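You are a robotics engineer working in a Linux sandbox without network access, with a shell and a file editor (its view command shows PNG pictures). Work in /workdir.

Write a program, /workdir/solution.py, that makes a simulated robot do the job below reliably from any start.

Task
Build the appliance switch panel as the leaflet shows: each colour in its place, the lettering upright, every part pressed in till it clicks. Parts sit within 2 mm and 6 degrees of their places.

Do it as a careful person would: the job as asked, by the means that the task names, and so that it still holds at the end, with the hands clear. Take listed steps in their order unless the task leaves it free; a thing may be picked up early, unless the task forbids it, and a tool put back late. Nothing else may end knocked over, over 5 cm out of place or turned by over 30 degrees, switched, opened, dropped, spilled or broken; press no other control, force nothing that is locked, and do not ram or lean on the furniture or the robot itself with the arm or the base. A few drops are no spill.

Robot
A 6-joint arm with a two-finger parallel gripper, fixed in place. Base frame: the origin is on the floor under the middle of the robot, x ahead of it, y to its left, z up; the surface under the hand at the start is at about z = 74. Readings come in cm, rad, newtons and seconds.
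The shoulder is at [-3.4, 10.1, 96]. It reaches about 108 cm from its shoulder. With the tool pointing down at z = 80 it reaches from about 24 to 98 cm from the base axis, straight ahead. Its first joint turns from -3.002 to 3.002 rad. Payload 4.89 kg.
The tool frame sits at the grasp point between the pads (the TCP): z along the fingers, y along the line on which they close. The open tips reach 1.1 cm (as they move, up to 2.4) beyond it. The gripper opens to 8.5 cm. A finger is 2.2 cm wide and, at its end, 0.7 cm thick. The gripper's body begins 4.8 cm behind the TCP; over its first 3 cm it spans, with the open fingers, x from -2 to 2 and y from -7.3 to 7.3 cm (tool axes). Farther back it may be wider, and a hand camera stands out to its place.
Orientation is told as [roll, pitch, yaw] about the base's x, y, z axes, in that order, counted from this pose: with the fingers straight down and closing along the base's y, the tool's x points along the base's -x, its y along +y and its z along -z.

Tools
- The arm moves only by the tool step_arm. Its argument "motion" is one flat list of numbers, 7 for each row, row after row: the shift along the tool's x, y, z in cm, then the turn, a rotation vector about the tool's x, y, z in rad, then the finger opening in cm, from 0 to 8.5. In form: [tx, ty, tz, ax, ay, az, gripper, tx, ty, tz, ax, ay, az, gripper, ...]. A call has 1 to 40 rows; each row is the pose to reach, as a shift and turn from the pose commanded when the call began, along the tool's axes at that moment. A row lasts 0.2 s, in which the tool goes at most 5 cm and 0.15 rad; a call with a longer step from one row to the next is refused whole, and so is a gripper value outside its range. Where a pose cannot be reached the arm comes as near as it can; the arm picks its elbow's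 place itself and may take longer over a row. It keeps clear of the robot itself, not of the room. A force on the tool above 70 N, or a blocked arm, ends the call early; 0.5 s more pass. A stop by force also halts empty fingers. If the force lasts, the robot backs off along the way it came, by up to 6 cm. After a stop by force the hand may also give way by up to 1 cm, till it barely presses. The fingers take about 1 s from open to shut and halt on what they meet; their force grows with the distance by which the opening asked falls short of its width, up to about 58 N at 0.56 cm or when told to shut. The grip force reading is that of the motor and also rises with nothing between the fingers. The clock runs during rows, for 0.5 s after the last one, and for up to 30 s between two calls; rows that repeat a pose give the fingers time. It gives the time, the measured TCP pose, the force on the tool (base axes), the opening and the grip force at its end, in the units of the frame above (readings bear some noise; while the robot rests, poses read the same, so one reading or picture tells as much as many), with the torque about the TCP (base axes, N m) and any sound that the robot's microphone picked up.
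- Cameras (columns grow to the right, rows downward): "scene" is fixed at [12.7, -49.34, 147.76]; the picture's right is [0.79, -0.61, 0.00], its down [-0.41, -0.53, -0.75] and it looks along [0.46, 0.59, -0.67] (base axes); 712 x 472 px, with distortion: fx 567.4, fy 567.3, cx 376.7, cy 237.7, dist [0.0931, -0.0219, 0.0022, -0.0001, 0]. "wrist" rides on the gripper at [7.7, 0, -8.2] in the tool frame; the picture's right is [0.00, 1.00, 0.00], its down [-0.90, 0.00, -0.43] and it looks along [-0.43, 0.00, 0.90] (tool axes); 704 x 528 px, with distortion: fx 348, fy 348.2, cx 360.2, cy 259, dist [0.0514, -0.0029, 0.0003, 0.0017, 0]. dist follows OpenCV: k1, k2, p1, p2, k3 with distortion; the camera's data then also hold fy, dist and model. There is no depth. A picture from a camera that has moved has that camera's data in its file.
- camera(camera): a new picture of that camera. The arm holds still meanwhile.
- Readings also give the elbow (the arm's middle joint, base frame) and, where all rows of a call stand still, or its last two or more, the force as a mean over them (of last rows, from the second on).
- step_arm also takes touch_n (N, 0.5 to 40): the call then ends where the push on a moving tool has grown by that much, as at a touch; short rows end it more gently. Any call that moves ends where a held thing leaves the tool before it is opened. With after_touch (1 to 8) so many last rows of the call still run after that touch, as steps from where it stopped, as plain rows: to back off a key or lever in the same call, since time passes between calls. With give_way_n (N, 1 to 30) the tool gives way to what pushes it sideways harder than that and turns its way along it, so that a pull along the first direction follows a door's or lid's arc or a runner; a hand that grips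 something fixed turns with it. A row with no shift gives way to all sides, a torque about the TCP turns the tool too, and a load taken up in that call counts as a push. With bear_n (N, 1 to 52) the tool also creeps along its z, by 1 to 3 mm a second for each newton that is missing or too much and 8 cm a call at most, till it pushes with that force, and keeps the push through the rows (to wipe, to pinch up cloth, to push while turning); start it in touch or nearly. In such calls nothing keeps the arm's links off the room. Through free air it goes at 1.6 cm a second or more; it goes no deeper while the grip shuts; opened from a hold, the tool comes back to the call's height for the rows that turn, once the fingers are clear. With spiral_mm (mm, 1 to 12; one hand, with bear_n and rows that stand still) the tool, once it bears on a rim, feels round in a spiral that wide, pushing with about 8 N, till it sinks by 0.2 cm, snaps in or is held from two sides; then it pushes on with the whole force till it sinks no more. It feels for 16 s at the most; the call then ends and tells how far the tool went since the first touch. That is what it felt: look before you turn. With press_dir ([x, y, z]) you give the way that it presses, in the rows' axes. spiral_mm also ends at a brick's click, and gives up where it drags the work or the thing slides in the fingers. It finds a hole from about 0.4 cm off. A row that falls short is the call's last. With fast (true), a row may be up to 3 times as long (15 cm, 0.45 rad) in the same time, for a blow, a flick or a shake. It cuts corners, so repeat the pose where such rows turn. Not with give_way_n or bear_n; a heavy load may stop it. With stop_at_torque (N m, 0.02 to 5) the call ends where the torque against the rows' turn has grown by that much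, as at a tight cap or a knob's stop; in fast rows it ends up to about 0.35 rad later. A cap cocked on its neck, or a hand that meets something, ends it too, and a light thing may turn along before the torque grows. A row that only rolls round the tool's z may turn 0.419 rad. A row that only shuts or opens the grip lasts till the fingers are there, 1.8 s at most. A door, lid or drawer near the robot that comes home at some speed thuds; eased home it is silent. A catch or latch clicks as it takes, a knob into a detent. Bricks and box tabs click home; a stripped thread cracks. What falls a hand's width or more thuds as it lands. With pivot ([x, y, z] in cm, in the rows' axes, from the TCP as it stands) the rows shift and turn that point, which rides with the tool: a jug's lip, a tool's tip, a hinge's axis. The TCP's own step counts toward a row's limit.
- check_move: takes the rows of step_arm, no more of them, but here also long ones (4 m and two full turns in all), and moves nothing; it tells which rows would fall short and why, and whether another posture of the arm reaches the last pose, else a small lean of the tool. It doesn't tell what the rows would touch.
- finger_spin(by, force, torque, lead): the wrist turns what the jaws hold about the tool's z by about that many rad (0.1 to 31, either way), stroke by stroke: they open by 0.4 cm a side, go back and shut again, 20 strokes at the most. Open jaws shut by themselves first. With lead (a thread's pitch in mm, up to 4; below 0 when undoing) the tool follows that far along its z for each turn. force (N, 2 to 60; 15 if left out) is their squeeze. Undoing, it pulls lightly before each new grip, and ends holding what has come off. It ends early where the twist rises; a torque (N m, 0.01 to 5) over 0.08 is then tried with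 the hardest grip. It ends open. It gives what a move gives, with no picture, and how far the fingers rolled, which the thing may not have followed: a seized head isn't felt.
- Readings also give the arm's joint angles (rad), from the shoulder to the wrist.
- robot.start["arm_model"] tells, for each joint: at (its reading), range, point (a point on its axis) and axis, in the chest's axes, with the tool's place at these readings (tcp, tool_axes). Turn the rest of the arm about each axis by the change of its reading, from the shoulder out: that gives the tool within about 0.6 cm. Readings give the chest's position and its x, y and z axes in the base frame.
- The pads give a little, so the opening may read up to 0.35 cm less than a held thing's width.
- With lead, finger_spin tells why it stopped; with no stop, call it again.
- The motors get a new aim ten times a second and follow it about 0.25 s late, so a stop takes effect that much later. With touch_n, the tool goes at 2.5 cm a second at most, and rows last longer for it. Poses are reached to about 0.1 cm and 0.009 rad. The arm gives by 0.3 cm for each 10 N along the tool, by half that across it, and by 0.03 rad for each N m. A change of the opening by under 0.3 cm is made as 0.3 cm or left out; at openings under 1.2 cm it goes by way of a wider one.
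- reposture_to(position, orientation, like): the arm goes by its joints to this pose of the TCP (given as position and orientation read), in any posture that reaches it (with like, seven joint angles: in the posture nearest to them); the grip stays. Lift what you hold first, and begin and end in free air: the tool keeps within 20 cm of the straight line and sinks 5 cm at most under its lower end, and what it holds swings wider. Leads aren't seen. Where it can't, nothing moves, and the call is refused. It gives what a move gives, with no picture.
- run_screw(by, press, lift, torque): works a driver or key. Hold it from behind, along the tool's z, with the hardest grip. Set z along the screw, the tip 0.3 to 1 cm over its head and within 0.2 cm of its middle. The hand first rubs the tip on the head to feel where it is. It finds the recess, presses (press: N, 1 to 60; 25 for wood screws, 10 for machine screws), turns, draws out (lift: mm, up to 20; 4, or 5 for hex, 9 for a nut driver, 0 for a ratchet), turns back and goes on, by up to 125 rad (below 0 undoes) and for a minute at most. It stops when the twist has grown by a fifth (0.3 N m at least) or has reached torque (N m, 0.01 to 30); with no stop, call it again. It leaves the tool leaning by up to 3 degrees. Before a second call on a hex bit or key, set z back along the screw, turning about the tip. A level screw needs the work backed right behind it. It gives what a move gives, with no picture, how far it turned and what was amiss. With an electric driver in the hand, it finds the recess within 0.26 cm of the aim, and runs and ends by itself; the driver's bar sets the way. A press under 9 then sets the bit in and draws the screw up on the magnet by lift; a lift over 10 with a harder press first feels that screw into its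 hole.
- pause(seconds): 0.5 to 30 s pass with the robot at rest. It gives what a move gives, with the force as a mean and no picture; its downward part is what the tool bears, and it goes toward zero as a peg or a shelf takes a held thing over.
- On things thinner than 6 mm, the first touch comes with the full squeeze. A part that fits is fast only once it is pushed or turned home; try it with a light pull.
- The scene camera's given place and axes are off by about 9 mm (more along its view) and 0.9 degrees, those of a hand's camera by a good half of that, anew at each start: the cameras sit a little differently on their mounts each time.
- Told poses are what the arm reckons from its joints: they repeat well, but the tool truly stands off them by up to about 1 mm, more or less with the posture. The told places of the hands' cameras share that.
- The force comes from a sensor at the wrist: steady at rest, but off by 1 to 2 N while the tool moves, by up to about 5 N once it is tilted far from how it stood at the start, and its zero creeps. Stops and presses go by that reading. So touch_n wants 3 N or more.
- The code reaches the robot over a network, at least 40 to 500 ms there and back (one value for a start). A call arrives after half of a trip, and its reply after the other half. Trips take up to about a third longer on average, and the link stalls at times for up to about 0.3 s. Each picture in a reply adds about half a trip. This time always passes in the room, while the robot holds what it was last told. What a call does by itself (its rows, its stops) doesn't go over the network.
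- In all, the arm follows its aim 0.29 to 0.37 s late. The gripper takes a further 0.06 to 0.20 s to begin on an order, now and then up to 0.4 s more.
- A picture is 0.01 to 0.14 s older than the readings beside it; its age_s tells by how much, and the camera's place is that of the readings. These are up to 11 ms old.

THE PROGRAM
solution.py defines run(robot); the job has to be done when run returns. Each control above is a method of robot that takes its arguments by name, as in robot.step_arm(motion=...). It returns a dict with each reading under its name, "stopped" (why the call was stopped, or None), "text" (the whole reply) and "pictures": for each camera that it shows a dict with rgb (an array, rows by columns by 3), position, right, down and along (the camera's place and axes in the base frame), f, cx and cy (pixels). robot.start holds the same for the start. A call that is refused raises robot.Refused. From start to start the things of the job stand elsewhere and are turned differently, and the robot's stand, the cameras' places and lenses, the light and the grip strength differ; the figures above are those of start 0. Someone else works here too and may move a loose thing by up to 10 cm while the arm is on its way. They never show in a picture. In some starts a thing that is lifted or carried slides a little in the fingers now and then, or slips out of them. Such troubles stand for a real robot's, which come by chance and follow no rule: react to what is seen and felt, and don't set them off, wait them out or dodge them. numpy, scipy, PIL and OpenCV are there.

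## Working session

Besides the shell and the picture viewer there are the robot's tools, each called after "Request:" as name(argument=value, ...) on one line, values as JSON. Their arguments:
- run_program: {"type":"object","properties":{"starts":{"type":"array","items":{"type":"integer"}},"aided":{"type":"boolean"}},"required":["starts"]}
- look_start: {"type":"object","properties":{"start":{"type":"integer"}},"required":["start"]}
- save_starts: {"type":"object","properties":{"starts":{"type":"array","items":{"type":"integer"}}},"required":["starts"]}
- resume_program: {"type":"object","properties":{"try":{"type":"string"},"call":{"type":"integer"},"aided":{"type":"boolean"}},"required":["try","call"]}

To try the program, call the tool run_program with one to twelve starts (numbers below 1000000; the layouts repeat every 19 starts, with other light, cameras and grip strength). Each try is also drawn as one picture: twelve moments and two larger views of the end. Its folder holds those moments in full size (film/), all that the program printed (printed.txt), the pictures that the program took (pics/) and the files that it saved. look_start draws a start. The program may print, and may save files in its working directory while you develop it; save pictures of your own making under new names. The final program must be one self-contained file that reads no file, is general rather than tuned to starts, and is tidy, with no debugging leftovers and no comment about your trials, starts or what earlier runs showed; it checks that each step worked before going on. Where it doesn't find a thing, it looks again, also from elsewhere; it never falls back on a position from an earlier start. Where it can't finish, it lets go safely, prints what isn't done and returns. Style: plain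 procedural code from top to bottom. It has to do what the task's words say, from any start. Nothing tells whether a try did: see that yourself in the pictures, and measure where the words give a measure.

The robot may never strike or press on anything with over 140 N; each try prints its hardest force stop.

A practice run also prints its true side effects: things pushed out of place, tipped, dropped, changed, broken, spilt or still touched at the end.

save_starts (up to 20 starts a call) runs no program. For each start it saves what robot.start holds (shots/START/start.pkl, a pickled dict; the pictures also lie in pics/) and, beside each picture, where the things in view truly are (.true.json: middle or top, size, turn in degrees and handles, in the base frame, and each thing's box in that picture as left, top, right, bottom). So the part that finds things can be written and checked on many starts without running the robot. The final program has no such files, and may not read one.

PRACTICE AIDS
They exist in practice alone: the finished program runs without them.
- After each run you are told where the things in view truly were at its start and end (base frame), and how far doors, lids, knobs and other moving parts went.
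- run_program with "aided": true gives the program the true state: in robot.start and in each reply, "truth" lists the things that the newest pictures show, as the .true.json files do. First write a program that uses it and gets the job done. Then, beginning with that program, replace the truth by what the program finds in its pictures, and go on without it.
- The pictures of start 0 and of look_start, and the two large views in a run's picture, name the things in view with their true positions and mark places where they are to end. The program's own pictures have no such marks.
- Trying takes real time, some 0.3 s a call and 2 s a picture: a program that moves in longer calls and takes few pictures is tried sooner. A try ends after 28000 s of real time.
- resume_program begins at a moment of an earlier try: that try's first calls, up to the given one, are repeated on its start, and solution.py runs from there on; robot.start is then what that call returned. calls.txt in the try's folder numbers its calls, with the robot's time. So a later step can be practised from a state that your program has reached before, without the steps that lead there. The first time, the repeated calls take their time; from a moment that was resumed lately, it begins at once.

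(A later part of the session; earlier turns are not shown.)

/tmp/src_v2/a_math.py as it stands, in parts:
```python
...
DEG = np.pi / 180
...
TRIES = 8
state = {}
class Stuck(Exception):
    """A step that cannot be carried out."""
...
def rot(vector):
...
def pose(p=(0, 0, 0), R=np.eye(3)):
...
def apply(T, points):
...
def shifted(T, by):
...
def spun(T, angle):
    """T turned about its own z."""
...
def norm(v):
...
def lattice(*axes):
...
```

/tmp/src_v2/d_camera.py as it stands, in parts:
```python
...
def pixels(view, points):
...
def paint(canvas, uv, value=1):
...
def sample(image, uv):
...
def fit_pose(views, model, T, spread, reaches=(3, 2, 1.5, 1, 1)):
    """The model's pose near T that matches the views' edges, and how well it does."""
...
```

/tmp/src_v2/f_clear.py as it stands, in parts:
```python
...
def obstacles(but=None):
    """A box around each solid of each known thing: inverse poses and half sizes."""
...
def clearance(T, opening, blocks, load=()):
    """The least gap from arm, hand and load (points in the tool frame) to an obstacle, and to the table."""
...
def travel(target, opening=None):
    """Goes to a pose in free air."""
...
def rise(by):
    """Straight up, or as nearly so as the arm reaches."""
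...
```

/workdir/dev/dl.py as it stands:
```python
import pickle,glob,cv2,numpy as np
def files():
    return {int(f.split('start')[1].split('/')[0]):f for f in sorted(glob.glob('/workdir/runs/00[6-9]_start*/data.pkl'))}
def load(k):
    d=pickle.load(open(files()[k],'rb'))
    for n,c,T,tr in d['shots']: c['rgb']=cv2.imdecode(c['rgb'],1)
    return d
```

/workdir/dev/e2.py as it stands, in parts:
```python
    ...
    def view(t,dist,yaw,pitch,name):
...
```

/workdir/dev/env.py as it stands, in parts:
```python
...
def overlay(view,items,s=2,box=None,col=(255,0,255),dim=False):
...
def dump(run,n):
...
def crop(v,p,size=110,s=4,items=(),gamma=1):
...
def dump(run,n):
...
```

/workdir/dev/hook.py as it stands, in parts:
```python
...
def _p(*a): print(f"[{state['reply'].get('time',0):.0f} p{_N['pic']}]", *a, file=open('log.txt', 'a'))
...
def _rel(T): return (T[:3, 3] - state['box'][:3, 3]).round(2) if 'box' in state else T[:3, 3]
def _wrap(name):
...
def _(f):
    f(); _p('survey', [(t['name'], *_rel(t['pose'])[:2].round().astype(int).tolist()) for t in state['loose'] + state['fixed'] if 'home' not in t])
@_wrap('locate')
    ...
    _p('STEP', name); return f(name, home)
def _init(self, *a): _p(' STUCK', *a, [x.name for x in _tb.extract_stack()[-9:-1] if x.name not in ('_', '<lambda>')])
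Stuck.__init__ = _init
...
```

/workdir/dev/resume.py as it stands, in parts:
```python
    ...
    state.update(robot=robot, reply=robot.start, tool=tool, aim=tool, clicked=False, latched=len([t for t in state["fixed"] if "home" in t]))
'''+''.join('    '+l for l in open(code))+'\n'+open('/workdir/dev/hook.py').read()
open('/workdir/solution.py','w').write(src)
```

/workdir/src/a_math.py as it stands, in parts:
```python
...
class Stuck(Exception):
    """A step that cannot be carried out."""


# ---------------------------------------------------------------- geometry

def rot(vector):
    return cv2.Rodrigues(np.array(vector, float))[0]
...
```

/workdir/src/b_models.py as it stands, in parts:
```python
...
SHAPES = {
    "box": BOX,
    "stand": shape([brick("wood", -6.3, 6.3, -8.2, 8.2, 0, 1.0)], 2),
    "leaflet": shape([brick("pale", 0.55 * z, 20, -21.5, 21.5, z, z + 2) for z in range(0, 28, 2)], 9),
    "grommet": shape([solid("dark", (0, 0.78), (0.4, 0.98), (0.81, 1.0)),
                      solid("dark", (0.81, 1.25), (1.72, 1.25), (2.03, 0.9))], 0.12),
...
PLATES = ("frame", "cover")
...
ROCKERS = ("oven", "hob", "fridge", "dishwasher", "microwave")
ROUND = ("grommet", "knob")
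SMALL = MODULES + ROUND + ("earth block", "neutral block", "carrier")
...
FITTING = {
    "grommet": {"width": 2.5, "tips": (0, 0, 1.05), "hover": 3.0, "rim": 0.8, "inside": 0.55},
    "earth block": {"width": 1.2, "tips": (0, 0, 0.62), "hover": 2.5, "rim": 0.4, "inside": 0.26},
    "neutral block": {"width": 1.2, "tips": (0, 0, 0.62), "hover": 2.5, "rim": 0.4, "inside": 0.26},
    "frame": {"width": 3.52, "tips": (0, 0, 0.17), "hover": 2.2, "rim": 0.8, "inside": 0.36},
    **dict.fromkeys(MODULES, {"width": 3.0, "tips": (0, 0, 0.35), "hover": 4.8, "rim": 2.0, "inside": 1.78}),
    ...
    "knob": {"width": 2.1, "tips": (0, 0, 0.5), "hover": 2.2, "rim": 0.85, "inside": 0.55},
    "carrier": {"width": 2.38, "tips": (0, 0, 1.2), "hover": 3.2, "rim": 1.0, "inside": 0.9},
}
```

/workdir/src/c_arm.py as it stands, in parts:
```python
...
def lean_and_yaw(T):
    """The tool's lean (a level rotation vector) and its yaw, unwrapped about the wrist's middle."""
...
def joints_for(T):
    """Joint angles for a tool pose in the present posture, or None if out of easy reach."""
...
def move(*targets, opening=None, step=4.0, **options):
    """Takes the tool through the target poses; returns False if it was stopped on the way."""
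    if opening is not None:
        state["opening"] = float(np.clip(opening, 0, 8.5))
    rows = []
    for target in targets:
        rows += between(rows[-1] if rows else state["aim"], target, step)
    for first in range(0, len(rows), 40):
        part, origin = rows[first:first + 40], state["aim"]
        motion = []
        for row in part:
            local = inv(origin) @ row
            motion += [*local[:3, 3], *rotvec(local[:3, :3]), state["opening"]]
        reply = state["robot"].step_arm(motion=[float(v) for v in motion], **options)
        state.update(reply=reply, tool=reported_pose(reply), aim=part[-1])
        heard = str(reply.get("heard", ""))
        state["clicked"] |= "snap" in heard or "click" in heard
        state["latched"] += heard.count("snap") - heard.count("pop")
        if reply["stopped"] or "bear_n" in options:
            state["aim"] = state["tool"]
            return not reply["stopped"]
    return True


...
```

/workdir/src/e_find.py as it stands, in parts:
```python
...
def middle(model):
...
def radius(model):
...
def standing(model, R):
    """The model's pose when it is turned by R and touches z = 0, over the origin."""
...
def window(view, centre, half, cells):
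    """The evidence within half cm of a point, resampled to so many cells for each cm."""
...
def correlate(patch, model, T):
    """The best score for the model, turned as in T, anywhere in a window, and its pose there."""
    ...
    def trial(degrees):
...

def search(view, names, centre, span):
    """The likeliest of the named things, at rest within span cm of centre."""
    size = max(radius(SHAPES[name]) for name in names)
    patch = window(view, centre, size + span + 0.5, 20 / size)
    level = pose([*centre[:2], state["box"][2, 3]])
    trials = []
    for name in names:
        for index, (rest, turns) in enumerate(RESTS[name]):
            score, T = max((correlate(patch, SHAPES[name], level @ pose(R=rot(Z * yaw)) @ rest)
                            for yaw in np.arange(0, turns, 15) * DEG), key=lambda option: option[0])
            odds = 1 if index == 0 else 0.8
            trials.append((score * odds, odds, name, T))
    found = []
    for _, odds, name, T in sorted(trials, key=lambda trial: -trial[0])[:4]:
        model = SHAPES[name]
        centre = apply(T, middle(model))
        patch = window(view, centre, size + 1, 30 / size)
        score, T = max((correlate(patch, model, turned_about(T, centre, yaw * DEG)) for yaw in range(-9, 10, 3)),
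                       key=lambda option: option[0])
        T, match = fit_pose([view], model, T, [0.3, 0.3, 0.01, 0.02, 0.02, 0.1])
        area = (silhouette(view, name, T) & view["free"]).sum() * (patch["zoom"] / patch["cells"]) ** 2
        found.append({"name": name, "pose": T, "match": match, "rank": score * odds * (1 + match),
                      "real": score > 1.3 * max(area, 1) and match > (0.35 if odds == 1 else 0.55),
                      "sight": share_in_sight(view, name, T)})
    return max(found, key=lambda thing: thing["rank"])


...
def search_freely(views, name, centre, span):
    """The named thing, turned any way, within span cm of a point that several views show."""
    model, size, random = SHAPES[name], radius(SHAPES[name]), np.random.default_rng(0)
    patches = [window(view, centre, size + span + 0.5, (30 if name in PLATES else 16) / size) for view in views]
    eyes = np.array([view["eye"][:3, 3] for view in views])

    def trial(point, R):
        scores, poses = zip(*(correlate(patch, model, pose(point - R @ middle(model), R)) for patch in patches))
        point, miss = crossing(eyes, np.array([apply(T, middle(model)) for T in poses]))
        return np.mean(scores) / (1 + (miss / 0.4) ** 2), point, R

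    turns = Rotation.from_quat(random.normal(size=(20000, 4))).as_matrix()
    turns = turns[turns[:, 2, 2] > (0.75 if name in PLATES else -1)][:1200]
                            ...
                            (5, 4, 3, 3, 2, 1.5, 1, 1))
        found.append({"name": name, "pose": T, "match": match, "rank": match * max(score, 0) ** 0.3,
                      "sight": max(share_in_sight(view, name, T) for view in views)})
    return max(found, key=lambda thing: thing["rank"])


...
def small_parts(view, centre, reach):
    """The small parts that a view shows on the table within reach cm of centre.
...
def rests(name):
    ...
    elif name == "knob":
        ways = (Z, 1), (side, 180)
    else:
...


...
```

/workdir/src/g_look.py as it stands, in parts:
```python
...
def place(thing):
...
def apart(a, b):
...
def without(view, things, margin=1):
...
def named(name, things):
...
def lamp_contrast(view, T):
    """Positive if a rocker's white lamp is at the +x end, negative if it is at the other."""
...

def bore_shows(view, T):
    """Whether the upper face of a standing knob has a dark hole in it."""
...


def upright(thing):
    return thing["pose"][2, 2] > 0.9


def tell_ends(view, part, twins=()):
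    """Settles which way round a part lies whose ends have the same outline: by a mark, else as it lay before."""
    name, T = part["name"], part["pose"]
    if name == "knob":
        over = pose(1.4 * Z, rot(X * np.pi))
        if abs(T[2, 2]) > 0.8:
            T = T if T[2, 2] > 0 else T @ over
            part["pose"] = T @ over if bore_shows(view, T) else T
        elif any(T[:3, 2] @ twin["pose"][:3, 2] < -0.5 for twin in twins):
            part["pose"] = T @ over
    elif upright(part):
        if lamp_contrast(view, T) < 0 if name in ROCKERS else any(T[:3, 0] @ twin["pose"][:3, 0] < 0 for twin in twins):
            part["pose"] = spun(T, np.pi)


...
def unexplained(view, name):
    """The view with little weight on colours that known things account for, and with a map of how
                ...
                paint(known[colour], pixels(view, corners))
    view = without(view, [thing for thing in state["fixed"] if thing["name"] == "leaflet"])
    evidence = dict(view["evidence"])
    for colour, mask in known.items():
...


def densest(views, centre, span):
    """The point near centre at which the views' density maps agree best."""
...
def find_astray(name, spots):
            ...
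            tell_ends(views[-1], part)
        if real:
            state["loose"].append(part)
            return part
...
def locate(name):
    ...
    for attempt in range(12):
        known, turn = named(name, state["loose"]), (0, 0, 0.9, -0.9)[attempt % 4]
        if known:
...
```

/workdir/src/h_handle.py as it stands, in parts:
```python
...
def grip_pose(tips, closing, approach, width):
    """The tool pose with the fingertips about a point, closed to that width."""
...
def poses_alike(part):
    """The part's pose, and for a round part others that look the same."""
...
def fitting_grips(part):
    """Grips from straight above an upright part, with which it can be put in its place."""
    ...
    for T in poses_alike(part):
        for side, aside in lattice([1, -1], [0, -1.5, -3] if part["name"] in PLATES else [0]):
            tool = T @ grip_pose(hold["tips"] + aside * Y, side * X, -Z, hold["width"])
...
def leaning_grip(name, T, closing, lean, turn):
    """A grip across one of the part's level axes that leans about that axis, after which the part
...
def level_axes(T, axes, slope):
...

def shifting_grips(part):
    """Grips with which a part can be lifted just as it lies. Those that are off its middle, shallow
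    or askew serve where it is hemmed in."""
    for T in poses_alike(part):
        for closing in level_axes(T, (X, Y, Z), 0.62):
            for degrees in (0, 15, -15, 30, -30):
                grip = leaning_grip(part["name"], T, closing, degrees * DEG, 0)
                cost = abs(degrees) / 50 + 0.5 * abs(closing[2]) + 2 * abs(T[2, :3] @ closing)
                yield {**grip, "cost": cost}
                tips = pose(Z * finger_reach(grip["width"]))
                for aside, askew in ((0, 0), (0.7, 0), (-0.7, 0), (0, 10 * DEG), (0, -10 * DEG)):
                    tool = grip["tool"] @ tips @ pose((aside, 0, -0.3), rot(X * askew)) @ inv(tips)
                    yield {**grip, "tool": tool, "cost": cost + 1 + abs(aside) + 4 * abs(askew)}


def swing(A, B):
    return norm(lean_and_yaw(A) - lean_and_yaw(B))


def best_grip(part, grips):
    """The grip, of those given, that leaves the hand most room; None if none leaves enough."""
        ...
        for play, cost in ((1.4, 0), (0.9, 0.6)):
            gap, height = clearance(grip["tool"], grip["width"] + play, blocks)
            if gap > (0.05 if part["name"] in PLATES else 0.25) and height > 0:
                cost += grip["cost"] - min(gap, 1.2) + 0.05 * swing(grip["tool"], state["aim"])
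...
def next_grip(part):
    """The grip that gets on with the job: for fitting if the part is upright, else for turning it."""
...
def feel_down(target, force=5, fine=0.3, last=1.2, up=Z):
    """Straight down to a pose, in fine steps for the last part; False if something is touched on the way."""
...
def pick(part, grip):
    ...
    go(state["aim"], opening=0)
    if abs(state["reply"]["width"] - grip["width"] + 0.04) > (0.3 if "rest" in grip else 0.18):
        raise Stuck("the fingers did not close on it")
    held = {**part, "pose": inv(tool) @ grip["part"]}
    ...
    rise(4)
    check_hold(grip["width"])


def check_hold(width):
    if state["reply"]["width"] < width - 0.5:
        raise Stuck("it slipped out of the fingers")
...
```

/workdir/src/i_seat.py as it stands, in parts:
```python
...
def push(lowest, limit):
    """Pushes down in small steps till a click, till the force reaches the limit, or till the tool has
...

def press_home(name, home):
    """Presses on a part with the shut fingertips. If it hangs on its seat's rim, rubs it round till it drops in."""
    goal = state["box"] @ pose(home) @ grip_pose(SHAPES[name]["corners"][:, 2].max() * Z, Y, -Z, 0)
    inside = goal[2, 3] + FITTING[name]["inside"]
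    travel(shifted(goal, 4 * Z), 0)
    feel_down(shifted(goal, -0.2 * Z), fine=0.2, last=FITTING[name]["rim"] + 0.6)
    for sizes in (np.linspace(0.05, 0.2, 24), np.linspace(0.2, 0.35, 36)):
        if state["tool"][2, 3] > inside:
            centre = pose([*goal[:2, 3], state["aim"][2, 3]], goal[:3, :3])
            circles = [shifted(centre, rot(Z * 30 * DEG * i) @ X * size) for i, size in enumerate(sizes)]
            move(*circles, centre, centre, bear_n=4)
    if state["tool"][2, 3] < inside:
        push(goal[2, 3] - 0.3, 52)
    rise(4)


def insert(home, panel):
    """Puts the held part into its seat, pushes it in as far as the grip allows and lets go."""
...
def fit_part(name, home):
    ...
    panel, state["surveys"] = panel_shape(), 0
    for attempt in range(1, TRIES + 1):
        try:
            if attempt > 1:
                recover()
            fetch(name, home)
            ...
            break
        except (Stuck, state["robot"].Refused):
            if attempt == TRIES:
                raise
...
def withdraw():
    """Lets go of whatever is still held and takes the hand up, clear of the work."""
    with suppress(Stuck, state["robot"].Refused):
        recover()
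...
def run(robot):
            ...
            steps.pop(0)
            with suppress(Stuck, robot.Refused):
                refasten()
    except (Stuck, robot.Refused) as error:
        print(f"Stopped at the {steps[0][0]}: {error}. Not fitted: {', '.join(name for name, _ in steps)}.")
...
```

View /tmp/g.png

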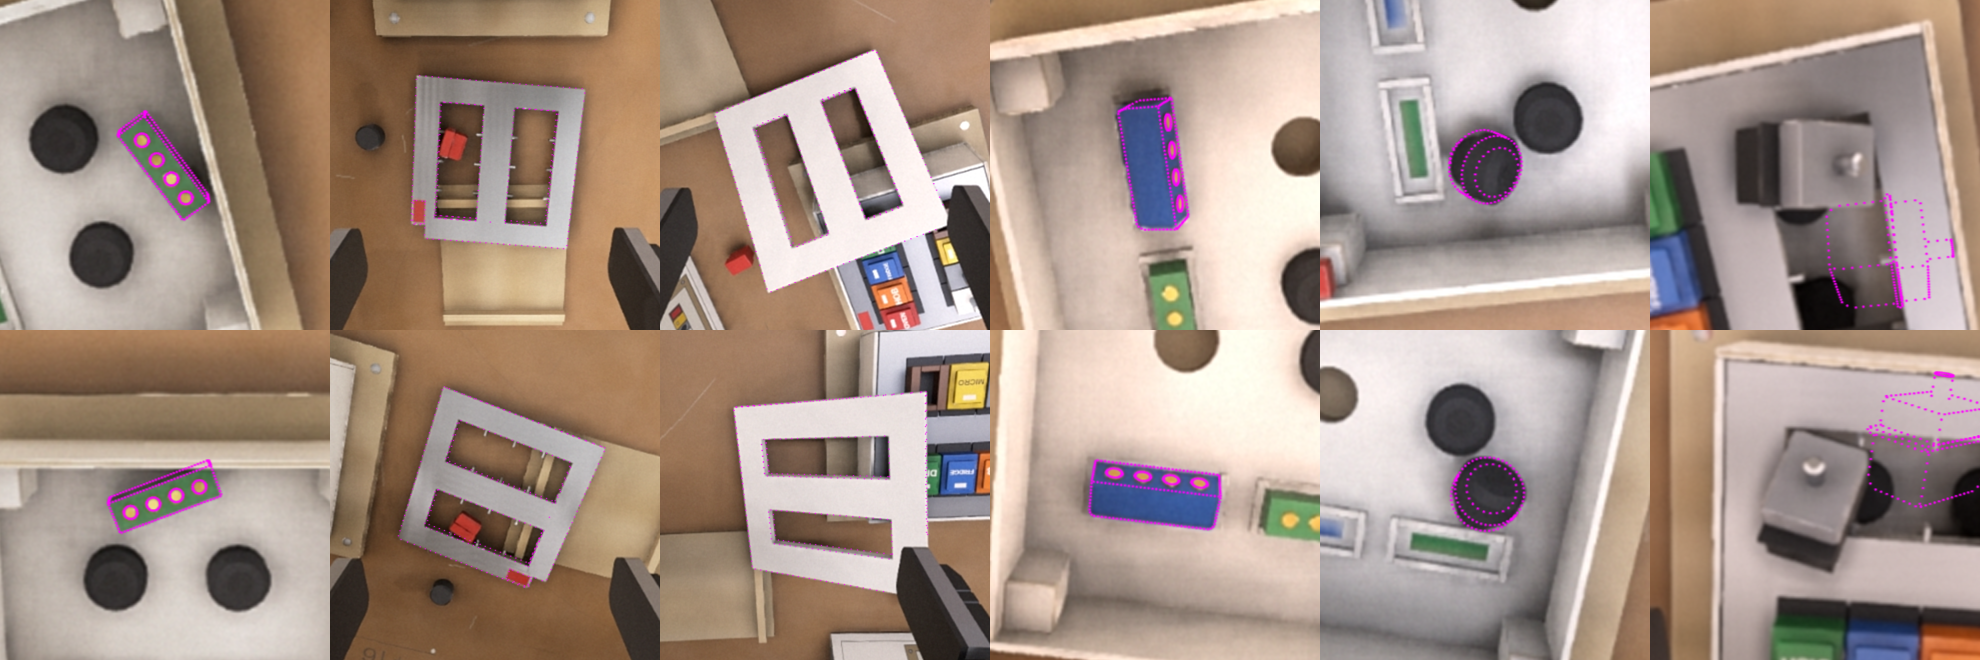

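```bash
cd /workdir; rm -rf /tmp/src_v3; cp -r src /tmp/src_v3; cat > /tmp/ed.py <<'E'
import re
def sub(f,a,b,n=1):
    p='/workdir/'+(f if '/' in f else 'src/'+f); s=open(p).read(); assert s.count(a)>=1,(f,a); assert n==0 or s.count(a)==n,(f,a,s.count(a)); open(p,'w').write(s.replace(a,b))
def func(f,name,new):
    p='/workdir/src/'+f; s=open(p).read(); m=re.search(r'^def '+name+r'\(.*?(?=^\S|\Z)',s,re.S|re.M); assert m,name
    open(p,'w').write(s[:m.start()]+(new.strip('\n')+'\n\n\n' if new else '')+s[m.end():])
E
cat > /tmp/e1.py <<'E'
exec(open('/tmp/ed.py').read())
sub('dev/hook.py',"    f(); _p('survey', [(t['name'], *_rel(t['pose'])[:2].round().astype(int).tolist()) for t in state['loose'] + state['fixed'] if 'home' not in t])",
 "    r = f(); _p('survey', [(t['name'], *_rel(t['pose'])[:2].round().astype(int).tolist()) for t in state['loose'] + state['fixed'] if 'home' not in t]); return r")
# end marks
sub('e_find.py','def search(view, names, centre, span):','''def end_odds(view, name, T):
    """Below 1 if the upper end of a standing round part looks like its other end.
    A grommet has a slightly darker disc on its top, a knob a black bore in its underside."""
    if name not in ROUND or abs(T[2, 2]) < 0.8:
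        return 1
    end = Z * SHAPES[name]["corners"][:, 2].max() * (T[2, 2] > 0)
    ring = np.array([rot(Z * angle) @ X for angle in np.arange(0, 360, 30) * DEG])
    inner, outer = (np.median(sample(view["evidence"]["light"], pixels(view, apply(T, ring * size + end))))
                    for size in (0.2, 0.66))
    marked = np.clip((outer - inner) / (0.05 if name == "grommet" else 0.35), 0, 1)
    return 0.6 + 0.4 * (marked if (name == "grommet") == (T[2, 2] > 0) else 1 - marked)


def search(view, names, centre, span):''')
sub('e_find.py','key=lambda trial: -trial[0])[:4]:','key=lambda trial: -trial[0])[:6]:')
sub('e_find.py','''        found.append({"name": name, "pose": T, "match": match, "rank": score * odds * (1 + match),
''','''        found.append({"name": name, "pose": T, "match": match,
                      "rank": score * odds * (1 + match) * end_odds(view, name, T),
''')
sub('e_find.py','''        found.append({"name": name, "pose": T, "match": match, "rank": match * max(score, 0) ** 0.3,
''','''        odds = np.mean([end_odds(view, name, T) for view in views])
        found.append({"name": name, "pose": T, "match": match, "rank": match * odds * max(score, 0) ** 0.3,
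''')
sub('e_find.py','ways = (Z, 1), (side, 180)','ways = (Z, 1), (side, 180), (-Z, 1)')
func('g_look.py','bore_shows','')
func('g_look.py','tell_ends','''
def tell_ends(view, part, twins=()):
    """Settles which way round a part lies whose ends have the same outline: by its lamp, else as it lay before."""
    name, T = part["name"], part["pose"]
    if name == "knob":
        if abs(T[2, 2]) < 0.8 and any(T[:3, 2] @ twin["pose"][:3, 2] < -0.5 for twin in twins):
            part["pose"] = T @ pose(1.4 * Z, rot(X * np.pi))
    elif upright(part):
        turned = any(T[:3, 0] @ twin["pose"][:3, 0] < 0 for twin in twins)
        if lamp_contrast(view, T) < 0 if name in ROCKERS else turned:
            part["pose"] = spun(T, np.pi)
''')
sub('g_look.py','return thing["pose"][2, 2] > 0.9','return thing["pose"][2, 2] > (0.7 if thing["name"] in PLATES else 0.9)')
E
python /tmp/e1.py; cat > dev/t12.py <<'E'
exec(open('/workdir/dev/env.py').read())
import re,os
for f in sorted(glob.glob('runs/0[12][09]_start*/log.txt')):
    run=f.split('/')[1]; out=[]
    for m in list(re.finditer(r'p(\d+)\]  locate (grommet|knob) \[(.*?)\] tilt (\d+) (.*)',open(f).read())):
        rel=np.array(list(map(float,m[3].split())))
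        if not glob.glob(f'runs/{run}/d{int(m[1]):03d}_*') or max(abs(rel[:2]))<10 or len(out)>9: continue
        v=dump(run,int(m[1])); tr=pickle.load(open(glob.glob(f'runs/{run}/d{int(m[1]):03d}_*')[0],'rb')).get('truth') or []
        p=state['box'][:3,3]+rel; t=min((t for t in tr if m[2] in t['name']),key=lambda t:norm(t['centre']-p),default=None)
        if not t or apart(np.array(t['centre']),p)>2.5: continue
        v=without(v,state['fixed']); P=[q for q in small_parts(v,np.array(t['centre']),2.5)]
        if not P: out.append(f'{m[2][0]}{t["tilt"]}:NONE'); continue
        q=P[0]; tl=np.arccos(np.clip(q['pose'][2,2],-1,1))/DEG
        out.append(f'{m[2][0]}{t["tilt"]}'+('' if abs(tl-t['tilt'])<15 and q['name']==m[2] else f':{q["name"]}{tl:.0f}!!')+'(%.2f)'%end_odds(v,q['name'],q['pose']))
    if out: print(run,*out)
E
python dev/t12.py
```

```text
020_start1 g0(1.00) g0(1.00) g90(1.00) g90(1.00) g0(1.00) k0(1.00) k86(1.00) k86(1.00) k86(1.00) k0(1.00)
020_start10 g0(1.00) g0(1.00)
020_start11 g0(1.00) g0(1.00) g0(1.00)
020_start12 g0(1.00) g180(1.00) g180(1.00) g180(1.00) g180(1.00) g180(1.00) g180(1.00) g180(1.00) g180(1.00) g180(1.00)
020_start2 g0(1.00) g0(1.00) g180(0.98) g180(1.00) g180(1.00) g180(1.00) g180(0.97) g180(0.93) g180(0.90) g62(1.00)
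020_start3 g0(1.00) g0(1.00) k0(1.00)
020_start4 g0(1.00) g0(1.00) g180(1.00) g180(1.00) g180(0.97) g180(1.00) g180(1.00) g180(1.00) g180(1.00) k0(1.00)
020_start5 g0(1.00) g0(1.00)
020_start6 g0(1.00) g90(1.00) g0(1.00) g0(1.00)
020_start7 g0(1.00) g180(1.00) g180(1.00) g180(1.00) g180(1.00) g180(0.90) g180(0.96) g180(0.89) g180(1.00) g180(1.00)
020_start8 g0(1.00) g90(1.00) g0(1.00) g0(1.00) g90:microwave88!!(1.00) g90(1.00) g0(1.00) k0(1.00) k0(1.00) k0(1.00)
020_start9 g0(1.00) g0(1.00) g90(1.00) g0(1.00) g0(1.00) g180(0.92) g180(1.00) g180(0.99) g180(0.99) g180(1.00)
```

```bash
cd /workdir; cat > /tmp/e2.py <<'E'
exec(open('/tmp/ed.py').read())
sub('h_handle.py','lattice([1, -1], [0, -1.5, -3] if part["name"] in PLATES else [0])','lattice([1, -1], [0, -1.5, 1.5, -3, 3] if part["name"] in PLATES else [0])')
func('h_handle.py','shifting_grips','''
def shifting_grips(part):
    """Grips with which a part can be lifted just as it lies: across two of its faces or, where it is
    hemmed in, a plain pinch from above."""
    name = part["name"]
    for T in poses_alike(part):
        for closing in level_axes(T, (X, Y, Z), 0.62):
            for degrees in (0, 15, -15, 30, -30):
                cost = abs(degrees) / 50 + 0.5 * abs(closing[2]) + 2 * abs(T[2, :3] @ closing)
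                yield {**leaning_grip(name, T, closing, degrees * DEG, 0), "cost": cost}
    T, rest = part["pose"], standing(SHAPES[name], part["pose"][:3, :3])
    corners = apply(T, SHAPES[name]["corners"])
    for yaw, aside, depth in lattice(np.arange(0, 360, 15) * DEG, [0, 0.8, -0.8], [0.45, 0.1]):
        ahead, closing, _ = rot(Z * yaw).T
        width = np.ptp(corners @ closing)
        askew = np.arccos(min(1, np.abs(closing @ T[:3, :3])[2 * (name not in ROUND):].max()))
        tool = grip_pose(place(part) + aside * ahead - depth * Z, closing, -Z, width)
        yield {"tool": tool, "part": T, "width": width, "rest": rest, "cost": 2.5 + abs(aside) - depth + askew}
''')
sub('h_handle.py','''gap, height = clearance(grip["tool"], grip["width"] + play, blocks)
            if gap > (0.05 if part["name"] in PLATES else 0.25) and height > 0:''','''gap, height = clearance(shifted(grip["tool"], 0.15 * Z), grip["width"] + play, blocks)
            if gap > (0.05 if part["name"] in PLATES else 0.2) and height > 0.15:''')
E
python /tmp/e2.py; cat > dev/t13.py <<'E'
exec(open('/workdir/dev/env.py').read())
for run,n,part in pickle.load(open('/tmp/cases.pkl','rb'))[:5]:
    v=dump(run,n); state['loose']=[t for t in state['loose'] if t['name']!=part['name'] or apart(place(t),place(part))>3]
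    g=next_grip(part); t=time.time(); h=best_grip(part,shifting_grips(part)) if part['name'] in SMALL else None
    print(run,part['name'],*[x and (lean_and_yaw(x['tool'])/DEG,'w %.2f cost %.2f gap %.2f'%(x['width'],x['cost'],x['gap'])) for x in (g,h)],time.time()-t)
    if part['name'] in PLATES:
        for g in fitting_grips(part): print('   ',g['cost'],np.round(clearance(shifted(g['tool'],.15*Z),g['width']+.9,obstacles()),2),joints_for(shifted(g['tool'],5*Z)) is None)
        print([(t['name'],(place(t)-state['box'][:3,3]).round(1)) for t in state['loose']+state['fixed'] if apart(place(t),place(part))<14 and 'home' not in t])
E
python dev/t13.py
```

```text
020_start5 earth block None (array([ 0.,  0., -0.]), 'w 4.18 cost 3.60 gap 0.52') 0.8891818523406982
020_start5 frame (array([ 6.622, -0.085, 85.81 ]), 'w 3.52 cost 1.50 gap 0.48') None 6.866455078125e-05
    0.0 [-0.22  1.14] False
    1.5 [-0.22  0.97] False
    1.5 [0.44 1.32] False
    3.0 [-0.1  0.8] False
    3.0 [0.49 1.49] False
    0.0 [-0.22  1.14] False
    1.5 [-0.22  0.97] False
    1.5 [0.44 1.32] False
    3.0 [-0.1  0.8] False
    3.0 [0.49 1.49] False
[('knob', array([4.3, 9.9, 0.7])), ('carrier', array([ 2.6, 19. ,  0.9])), ('knob', array([10.5, 18.2,  0.7])), ('stand', array([-1.2, 30. ,  0.5]))]
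020_start11 cover (array([ 26.416,  -1.773, -86.27 ]), 'w 3.06 cost 0.00 gap 1.91') None 6.127357482910156e-05
    0.0 [1.89 4.16] False
    1.5 [0.85 4.82] False
    1.5 [3.23 3.5 ] False
    3.0 [0.73 5.49] False
    3.0 [2.88 2.83] False
    0.0 [1.89 4.16] False
    1.5 [0.85 4.82] False
    1.5 [3.23 3.5 ] False
    3.0 [0.73 5.49] False
    3.0 [2.88 2.83] False
[('box', array([-0. , -0. ,  2.7]))]
020_start2 neutral block None (array([ 0.,  0., 90.]), 'w 1.71 cost 2.42 gap 0.47') 0.8758981227874756
020_start11 grommet None (array([ 0.,  0., 45.]), 'w 2.64 cost 2.74 gap 0.25') 0.8439688682556152
```

```bash
cd /workdir; grep -E "FREE fan|locate fan" runs/020_start6/log.txt | cut -c1-150 | head -24; cat > /tmp/t.py <<'E'
exec(open('/workdir/dev/env.py').read())
ims=[]
for n,rel in ((83,(28.7,-13,1.6)),(95,(25,-12.3,1))):
    v=dump('020_start6',n); v=unexplained(v,'fan'); p=state['box'][:3,3]+rel
    im=overlay(v,[],1,dim=True); cv2.circle(im,tuple(pixels(v,p).astype(int)),30,(0,0,255)); ims.append(im)
print([(t['name'],(t['pose'][:3,3]-state['box'][:3,3]).round(1)) for t in state['loose']+state['fixed'] if 'home' not in t])
cv2.imwrite('/tmp/g.png',np.hstack(ims))
E
python /tmp/t.py
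```

```text
[656 p60]  locate fan [ 15.92 -36.46   1.21] tilt 90 match 0.71 sight 1.00 [0.06 0.04 0.01 0.07 0.08] pics 1 
[677 p61]  locate fan [  9.02 -38.96   1.21] tilt 90 match 0.68 sight 1.00 [0.1  0.06 0.04 0.01 0.07 0.08] pics 1 
[702 p62]  locate fan [  9.04 -39.     2.  ] tilt 0 match 0.81 sight 1.00 [-0.03  0.1   0.06  0.04  0.01  0.07  0.08] pics 1 
[741 p68]   FREE fan at [-4.9  0.3  4.6] tilt 87 match 0.31 ('err', array([-1.91,  4.11, -1.99]), 41)
[757 p71]   FREE fan at [-3.7  0.1  5.2] tilt 164 match 0.40 ('err', array([-0.72,  3.89, -1.4 ]), 41)
[773 p74]   FREE fan at [-4.8 -0.2  4.3] tilt 90 match 0.30 ('err', array([-1.82,  3.61, -2.34]), 41)
[805 p83]   FREE fan at [ 28.7 -13.    1.6] tilt 88 match 0.63 ('err', array([31.75, -9.22, -5.01]), 41)
[805 p83]  locate fan [ 28.75 -12.96   1.62] tilt 88 match 0.63 sight 0.36 [] pics 20 WRONG [31.8 -9.2 -5. ] 41
[844 p92]   FREE fan at [-3.7  0.1  5.5] tilt 168 match 0.44 ('err', array([-0.71,  3.87, -1.15]), 41)
[857 p95]   FREE fan at [ 25.  -12.4   0.1] tilt 132 match 0.66 ('err', array([27.96, -8.58, -6.49]), 41)
[857 p95]  locate fan [ 24.96 -12.32   0.16] tilt 132 match 0.66 sight 0.33 [] pics 12 WRONG [28.  -8.6 -6.5] 41
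[875 p99]   FREE fan at [ 24.7 -12.8   1.4] tilt 88 match 0.62 ('err', array([27.69, -9.04, -5.21]), 41)
[875 p99]  locate fan [ 24.69 -12.77   1.42] tilt 88 match 0.62 sight 0.35 [] pics 4 WRONG [27.7 -9.  -5.2] 41
[906 p106]   FREE fan at [-4.8  0.3  4.7] tilt 88 match 0.34 ('err', array([-1.83,  4.02, -1.94]), 41)
[922 p109]   FREE fan at [ 24.3 -41.1   9.7] tilt 170 match 0.05 ('err', array([ 27.33, -37.3 ,   3.11]), 41)
[936 p112]   FREE fan at [ 24.7 -12.8   1.4] tilt 87 match 0.59 ('err', array([27.73, -9.05, -5.18]), 41)
[936 p112]  locate fan [ 24.73 -12.78   1.44] tilt 87 match 0.59 sight 0.35 [] pics 13 WRONG [27.7 -9.1 -5.2] 41
[975 p123]   FREE fan at [ 25.  -12.4   0.1] tilt 128 match 0.59 ('err', array([27.96, -8.6 , -6.55]), 41)
[975 p123]  locate fan [ 24.95 -12.35   0.1 ] tilt 128 match 0.59 sight 0.32 [] pics 11 WRONG [28.  -8.6 -6.5] 41
[1016 p134]   FREE fan at [ 25.  -12.3   0.1] tilt 130 match 0.66 ('err', array([27.99, -8.57, -6.57]), 41)
[1016 p134]  locate fan [ 24.99 -12.31   0.08] tilt 130 match 0.66 sight 0.34 [] pics 11 WRONG [28.  -8.6 -6.6] 41
[1034 p138]   FREE fan at [ 24.9 -12.3   0.1] tilt 132 match 0.63 ('err', array([27.95, -8.58, -6.54]), 41)
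[1034 p138]  locate fan [ 24.95 -12.32   0.11] tilt 132 match 0.63 sight 0.32 [] pics 4 WRONG [28.  -8.6 -6.5] 41
[('cover', array([ 16. , -23. ,   1.1])), ('knob', array([ 3.6, 42.8,  0. ])), ('knob', array([14.5, 24.2, -0. ])), ('microwave', array([-21.4, -12.4,   1.2])), ('fuse', array([-11.3, -15.3,   1.2])), ('carrier', array([-14.7,  11.3,   0. ])), ('fan', array([ 36.8, -13.3,   1.2])), ('fan', array([ 28.7, -13. ,   1.6])), ('box', array([0., 0., 0.])), ('leaflet', array([22.7,  8.4,  0. ])), ('stand', array([ 16., -23.,   0.])), ('stand', array([-1. , 30.1,  0. ]))]
```

View /tmp/g.png

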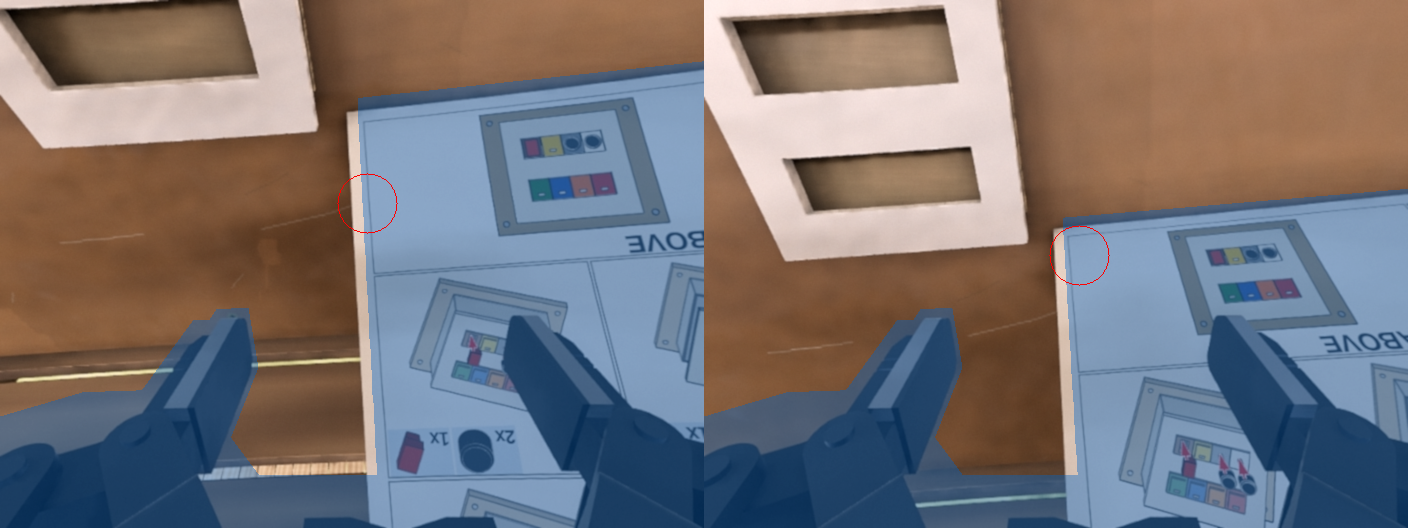

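```bash
cd /workdir; cat > /tmp/e3.py <<'E'
exec(open('/tmp/ed.py').read())
sub('b_models.py','-21.5, 21.5, z, z + 2','-22.3, 22.3, z, z + 2')
sub('h_handle.py','''        for side, aside in lattice([1, -1], [0, -1.5, 1.5, -3, 3] if part["name"] in PLATES else [0]):''',
 '''        for side, aside in lattice([1, -1], ASIDES.get(part["name"], [0])):''')
sub('b_models.py','''"rim": 1.0, "inside": 0.9},
}
''','''"rim": 1.0, "inside": 0.9},
}
# Where along its middle bar a plate can be held; on the cover, the fingers have to miss the spindles.
ASIDES = {"frame": [0, -1.5, 1.5, -3, 3], "cover": [0, -1.5, -3]}
''')
sub('h_handle.py','''    if abs(state["reply"]["width"] - grip["width"] + 0.04) > (0.3 if "rest" in grip else 0.18):
''','''    width = state["reply"]["width"]
    least, most = (max(0.9, grip["width"] - 0.7), grip["width"] + 0.3) if "rest" in grip else grip["width"] + np.array([-0.22, 0.14])
    if not least < width < most:
''')
sub('h_handle.py','''    check_hold(grip["width"])
''','''    check_hold(width)
''')
sub('g_look.py','''        if real:
            state["loose"].append(part)''','''        if real and part["sight"] > 0.6:
            state["loose"].append(part)''')
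sub('g_look.py','''known, turn = named(name, state["loose"]), (0, 0, 0.9, -0.9)[attempt % 4]''','''known, turn = named(name, state["loose"]), (0, 0, 0.9, -0.9)[(attempt + state["mishaps"]) % 4]''')
func('i_seat.py','press_home','''
def press_home(name, home):
    """Presses on a part with the shut fingertips. A plate that hangs on its seat's rim is first rubbed
    round till it drops in."""
    goal = state["box"] @ pose(home) @ grip_pose(SHAPES[name]["corners"][:, 2].max() * Z, Y, -Z, 0)
    inside, rim = goal[2, 3] + FITTING[name]["inside"], FITTING[name]["rim"]
    travel(shifted(goal, 4 * Z), 0)
    feel_down(shifted(goal, -0.2 * Z), fine=0.2, last=rim + 0.6)
    for sizes in (np.linspace(0.05, 0.2, 24), np.linspace(0.2, 0.3, 36)):
        if name in PLATES and inside < state["tool"][2, 3] < goal[2, 3] + rim + 0.2:
            centre = pose([*goal[:2, 3], state["aim"][2, 3]], goal[:3, :3])
            circles = [shifted(centre, rot(Z * 30 * DEG * i) @ X * size) for i, size in enumerate(sizes)]
            move(*circles, centre, centre, bear_n=4)
    if state["tool"][2, 3] < inside:
        push(goal[2, 3] - 0.3, 52)
    rise(4)
''')
sub('i_seat.py','''    for attempt in range(1, TRIES + 1):
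        try:
            if attempt > 1:
''','''    for state["mishaps"] in range(TRIES):
        try:
            if state["mishaps"]:
''')
sub('i_seat.py','''        except (Stuck, state["robot"].Refused):
            if attempt == TRIES:''','''        except TROUBLE:
            if state["mishaps"] == TRIES - 1:''')
sub('i_seat.py','suppress(Stuck, state["robot"].Refused)','suppress(*TROUBLE)',2)
sub('i_seat.py','suppress(Stuck, robot.Refused)','suppress(*TROUBLE)')
sub('i_seat.py','except (Stuck, robot.Refused) as error','except TROUBLE as error')
sub('a_math.py','''    """A step that cannot be carried out."""
''','''    """A step that cannot be carried out."""


# What ends a try: a step that is stuck, or a picture from which no pose can be worked out.
TROUBLE = Stuck, ValueError, cv2.error
''')
sub('c_arm.py','''        reply = state["robot"].step_arm(motion=[float(v) for v in motion], **options)
''','''        try:
            reply = state["robot"].step_arm(motion=[float(v) for v in motion], **options)
        except state["robot"].Refused as refusal:
            raise Stuck(f"a move was refused ({refusal})") from refusal
''')
sub('dev/hook.py',"def _init(self, *a)","""@_wrap('fetch')
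def _(f, *a):
    try: return f(*a)
    except (ValueError, cv2.error): _p('Error', _tb.format_exc()[-700:]); raise
@_wrap('insert')
def _(f, *a):
    try: return f(*a)
    except (ValueError, cv2.error): _p('Error', _tb.format_exc()[-700:]); raise
def _init(self, *a)""")
E
python /tmp/e3.py; cat > /tmp/t.py <<'E'
exec(open('/workdir/dev/env.py').read())
for n in (68,71,74):
    vs=[unexplained(dump('020_start6',k),'fan') for k in (n-2,n-1,n)]; B=state['box'][:3,3]; true=B+(-3.0,-3.8,6.6)
    print('densest',densest(vs,B+(-2.46,-.77,0),3)-B, densest(vs,true,3)-B)
    if n==68: cv2.imwrite('/tmp/g.png',np.vstack([np.hstack([crop(v,true,200,2) for v in vs])]+[np.hstack([crop({**v,'rgb':np.dstack([np.clip((v['evidence'][c]+2.5)*42,0,255)]*3)},true,200,2) for v in vs]) for c in ('dark','pale')]))
E
python /tmp/t.py
```

```text
densest [-3.46  -0.17   3.527] [-3.6   -0.8    3.927]
densest [-3.86  -0.17   4.727] [-3.6   -0.8    6.327]
densest [-3.46  -0.17   3.527] [-3.6   -0.8    4.327]
```

View /tmp/g.png

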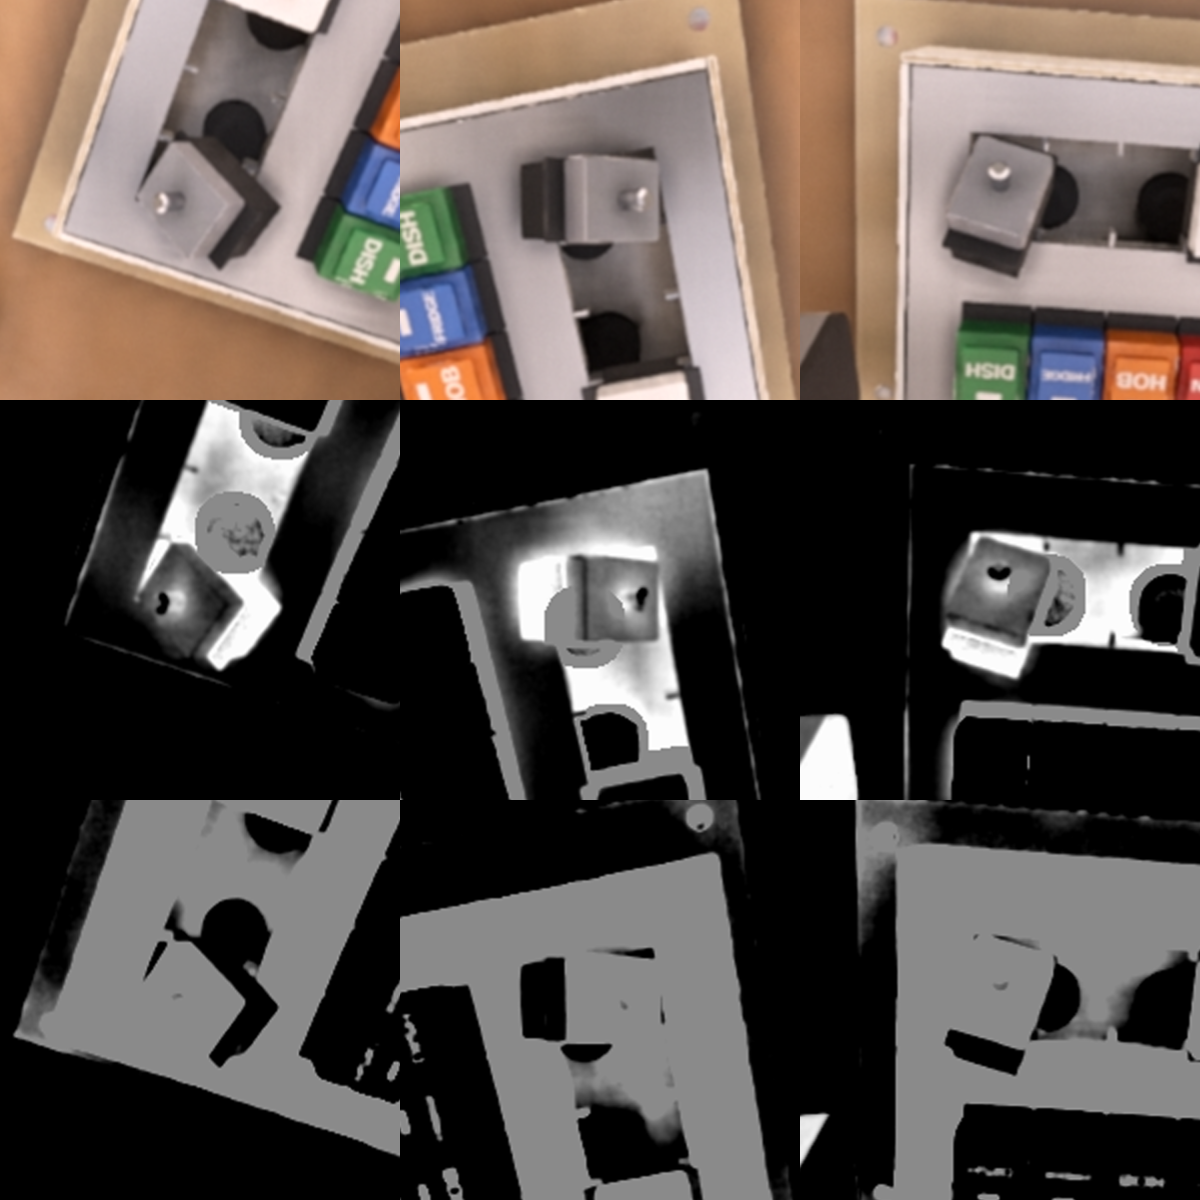

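```bash
cd /workdir; cat > /tmp/e4.py <<'E'
exec(open('/tmp/ed.py').read())
sub('g_look.py','''    view = without(view, [thing for thing in state["fixed"] if thing["name"] == "leaflet"])
''','''    for frame in named("frame", state["fixed"]):
        for side in (1, -1):  # the inside of the box looks dark through the windows
            paint(known["dark"], pixels(view, apply(frame["pose"], lattice([1.26 * side, 4.95 * side], [-5, 5], [0.8]))))
    view = without(view, named("leaflet", state["fixed"]))
''')
E
python /tmp/e4.py; cat > /tmp/t.py <<'E'
exec(open('/workdir/dev/env.py').read())
ims=[]
for n in (68,71,74,92):
    vs=[unexplained(dump('020_start6',k),'fan') for k in (n-2,n-1,n)]; B=state['box'][:3,3]; true=B+(-3.0,-3.8,6.6)
    d=densest(vs,B+(-2.46,-.77,0),3); p=search_freely(vs,'fan',d,1.5+.6*radius(SHAPES['fan']))
    print(d-B,place(p)-true,p['match'],p['pose'][2,:3]); ims.append(crop(vs[1],true,150,3,[(SHAPES['fan'],p['pose'])]))
    p['name']='fan'; state['loose']=[]; g=next_grip(p); h=best_grip(p,shifting_grips(p)); print(*[x and (lean_and_yaw(x['tool'])/DEG,'w %.2f cost %.2f gap %.2f'%(x['width'],x['cost'],x['gap'])) for x in (g,h)])
cv2.imwrite('/tmp/g.png',np.hstack(ims))
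for run,n in (('019_start21',0),('019_start24',0)):
    import re
    L=[l for l in open(f'runs/{run}/log.txt') if 'locate knob' in l]; print(*L[:4])
E
python /tmp/t.py
```

```text
[-1.06  -3.77   7.127] [ 1.034 -1.502 -1.321] 0.3723608445297505 [ 0.904 -0.425 -0.04 ]
None (array([ 0.,  0., 15.]), 'w 4.44 cost 2.59 gap 0.40')
[-0.66  -3.77   4.727] [-0.074 -0.083 -0.767] 0.39078498293515357 [-0.851  0.01   0.525]
None (array([-0.587,  0.079, -7.642]), 'w 2.42 cost 0.02 gap 0.46')
[-1.06  -3.77   6.727] [ 1.597 -1.406 -1.65 ] 0.3029045643153527 [-0.303  0.868 -0.394]
None (array([ 0.,  0., 15.]), 'w 4.62 cost 3.62 gap 0.63')
[-0.66  -3.77   5.127] [ 1.458 -0.544 -1.295] 0.40425531914893614 [ 0.596  0.523 -0.609]
None None
[846 p71]  locate knob [ 5.91 19.27  0.  ] up [0. 0. 1.] match 0.97 sight 1.00 [] pics 1
 [892 p77]  locate knob [ 8.52 11.7   0.  ] up [0. 0. 1.] match 0.93 sight 1.00 [] pics 2
 [967 p82]  locate knob [-14.91  23.97   0.  ] up [-0. -0.  1.] match 0.97 sight 1.00 [] pics 1
 [1043 p87]  locate knob [-14.9   23.85   0.  ] up [ 0. -0.  1.] match 0.97 sight 1.00 [] pics 1

[923 p68]  locate knob [14.13  8.27  0.  ] up [0. 0. 1.] match 0.91 sight 1.00 [] pics 1
 [984 p75]  locate knob [10.48 18.1   0.  ] up [0. 0. 1.] match 0.90 sight 1.00 [] pics 3
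 [1061 p87]  locate knob [17.08  5.55  0.  ] up [ 0. -0.  1.] match 0.92 sight 1.00 [] pics 9
 [1118 p94]  locate knob [18.95  4.52  0.  ] up [0. 0. 1.] match 0.95 sight 1.00 [] pics 3
```

```bash
cd /workdir; cat > /tmp/t.py <<'E'
exec(open('/workdir/dev/env.py').read())
vs=[unexplained(dump('020_start6',k),'fan') for k in (66,67,68)]; B=state['box'][:3,3]; true=B+(-3.0,-3.8,6.6); model=SHAPES['fan']
best=[]
for yaw in (-20,-10,0,10,20):
  for dz in (-.3,0,.3):
    R=rot(Z*yaw*DEG)@rot(Y*-41*DEG); T,m=fit_pose(vs,model,pose(true+Z*dz-R@middle(model),R),[.4,.4,.6,.15,.15,.15],(5,4,3,3,2,1.5,1,1)); best.append((m,T))
m,T=max(best,key=lambda b:b[0]); print(sorted(round(b[0],2) for b in best),T[2,:3],apply(T,middle(model))-true)
size=radius(model); patches=[window(v,true,size+3.8,16/size) for v in vs]
for p in patches:
    s,U=correlate(p,model,T); print(s,U[:3,3]-T[:3,3])
cv2.imwrite('/tmp/g.png',np.hstack([crop(v,true,150,3,[(model,T)]) for v in vs]))
E
python /tmp/t.py
```

```text
[0.28, 0.28, 0.29, 0.64, 0.65, 0.67, 0.68, 0.69, 0.69, 0.69, 0.69, 0.69, 0.69, 0.69, 0.69] [0.626 0.156 0.764] [-0.015  0.066  0.026]
17.077219128608707 [-0.151 -0.116  0.   ]
12.013453352940084 [-2.171  2.741  0.   ]
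14.276895420098308 [-0.172 -0.076  0.   ]
```

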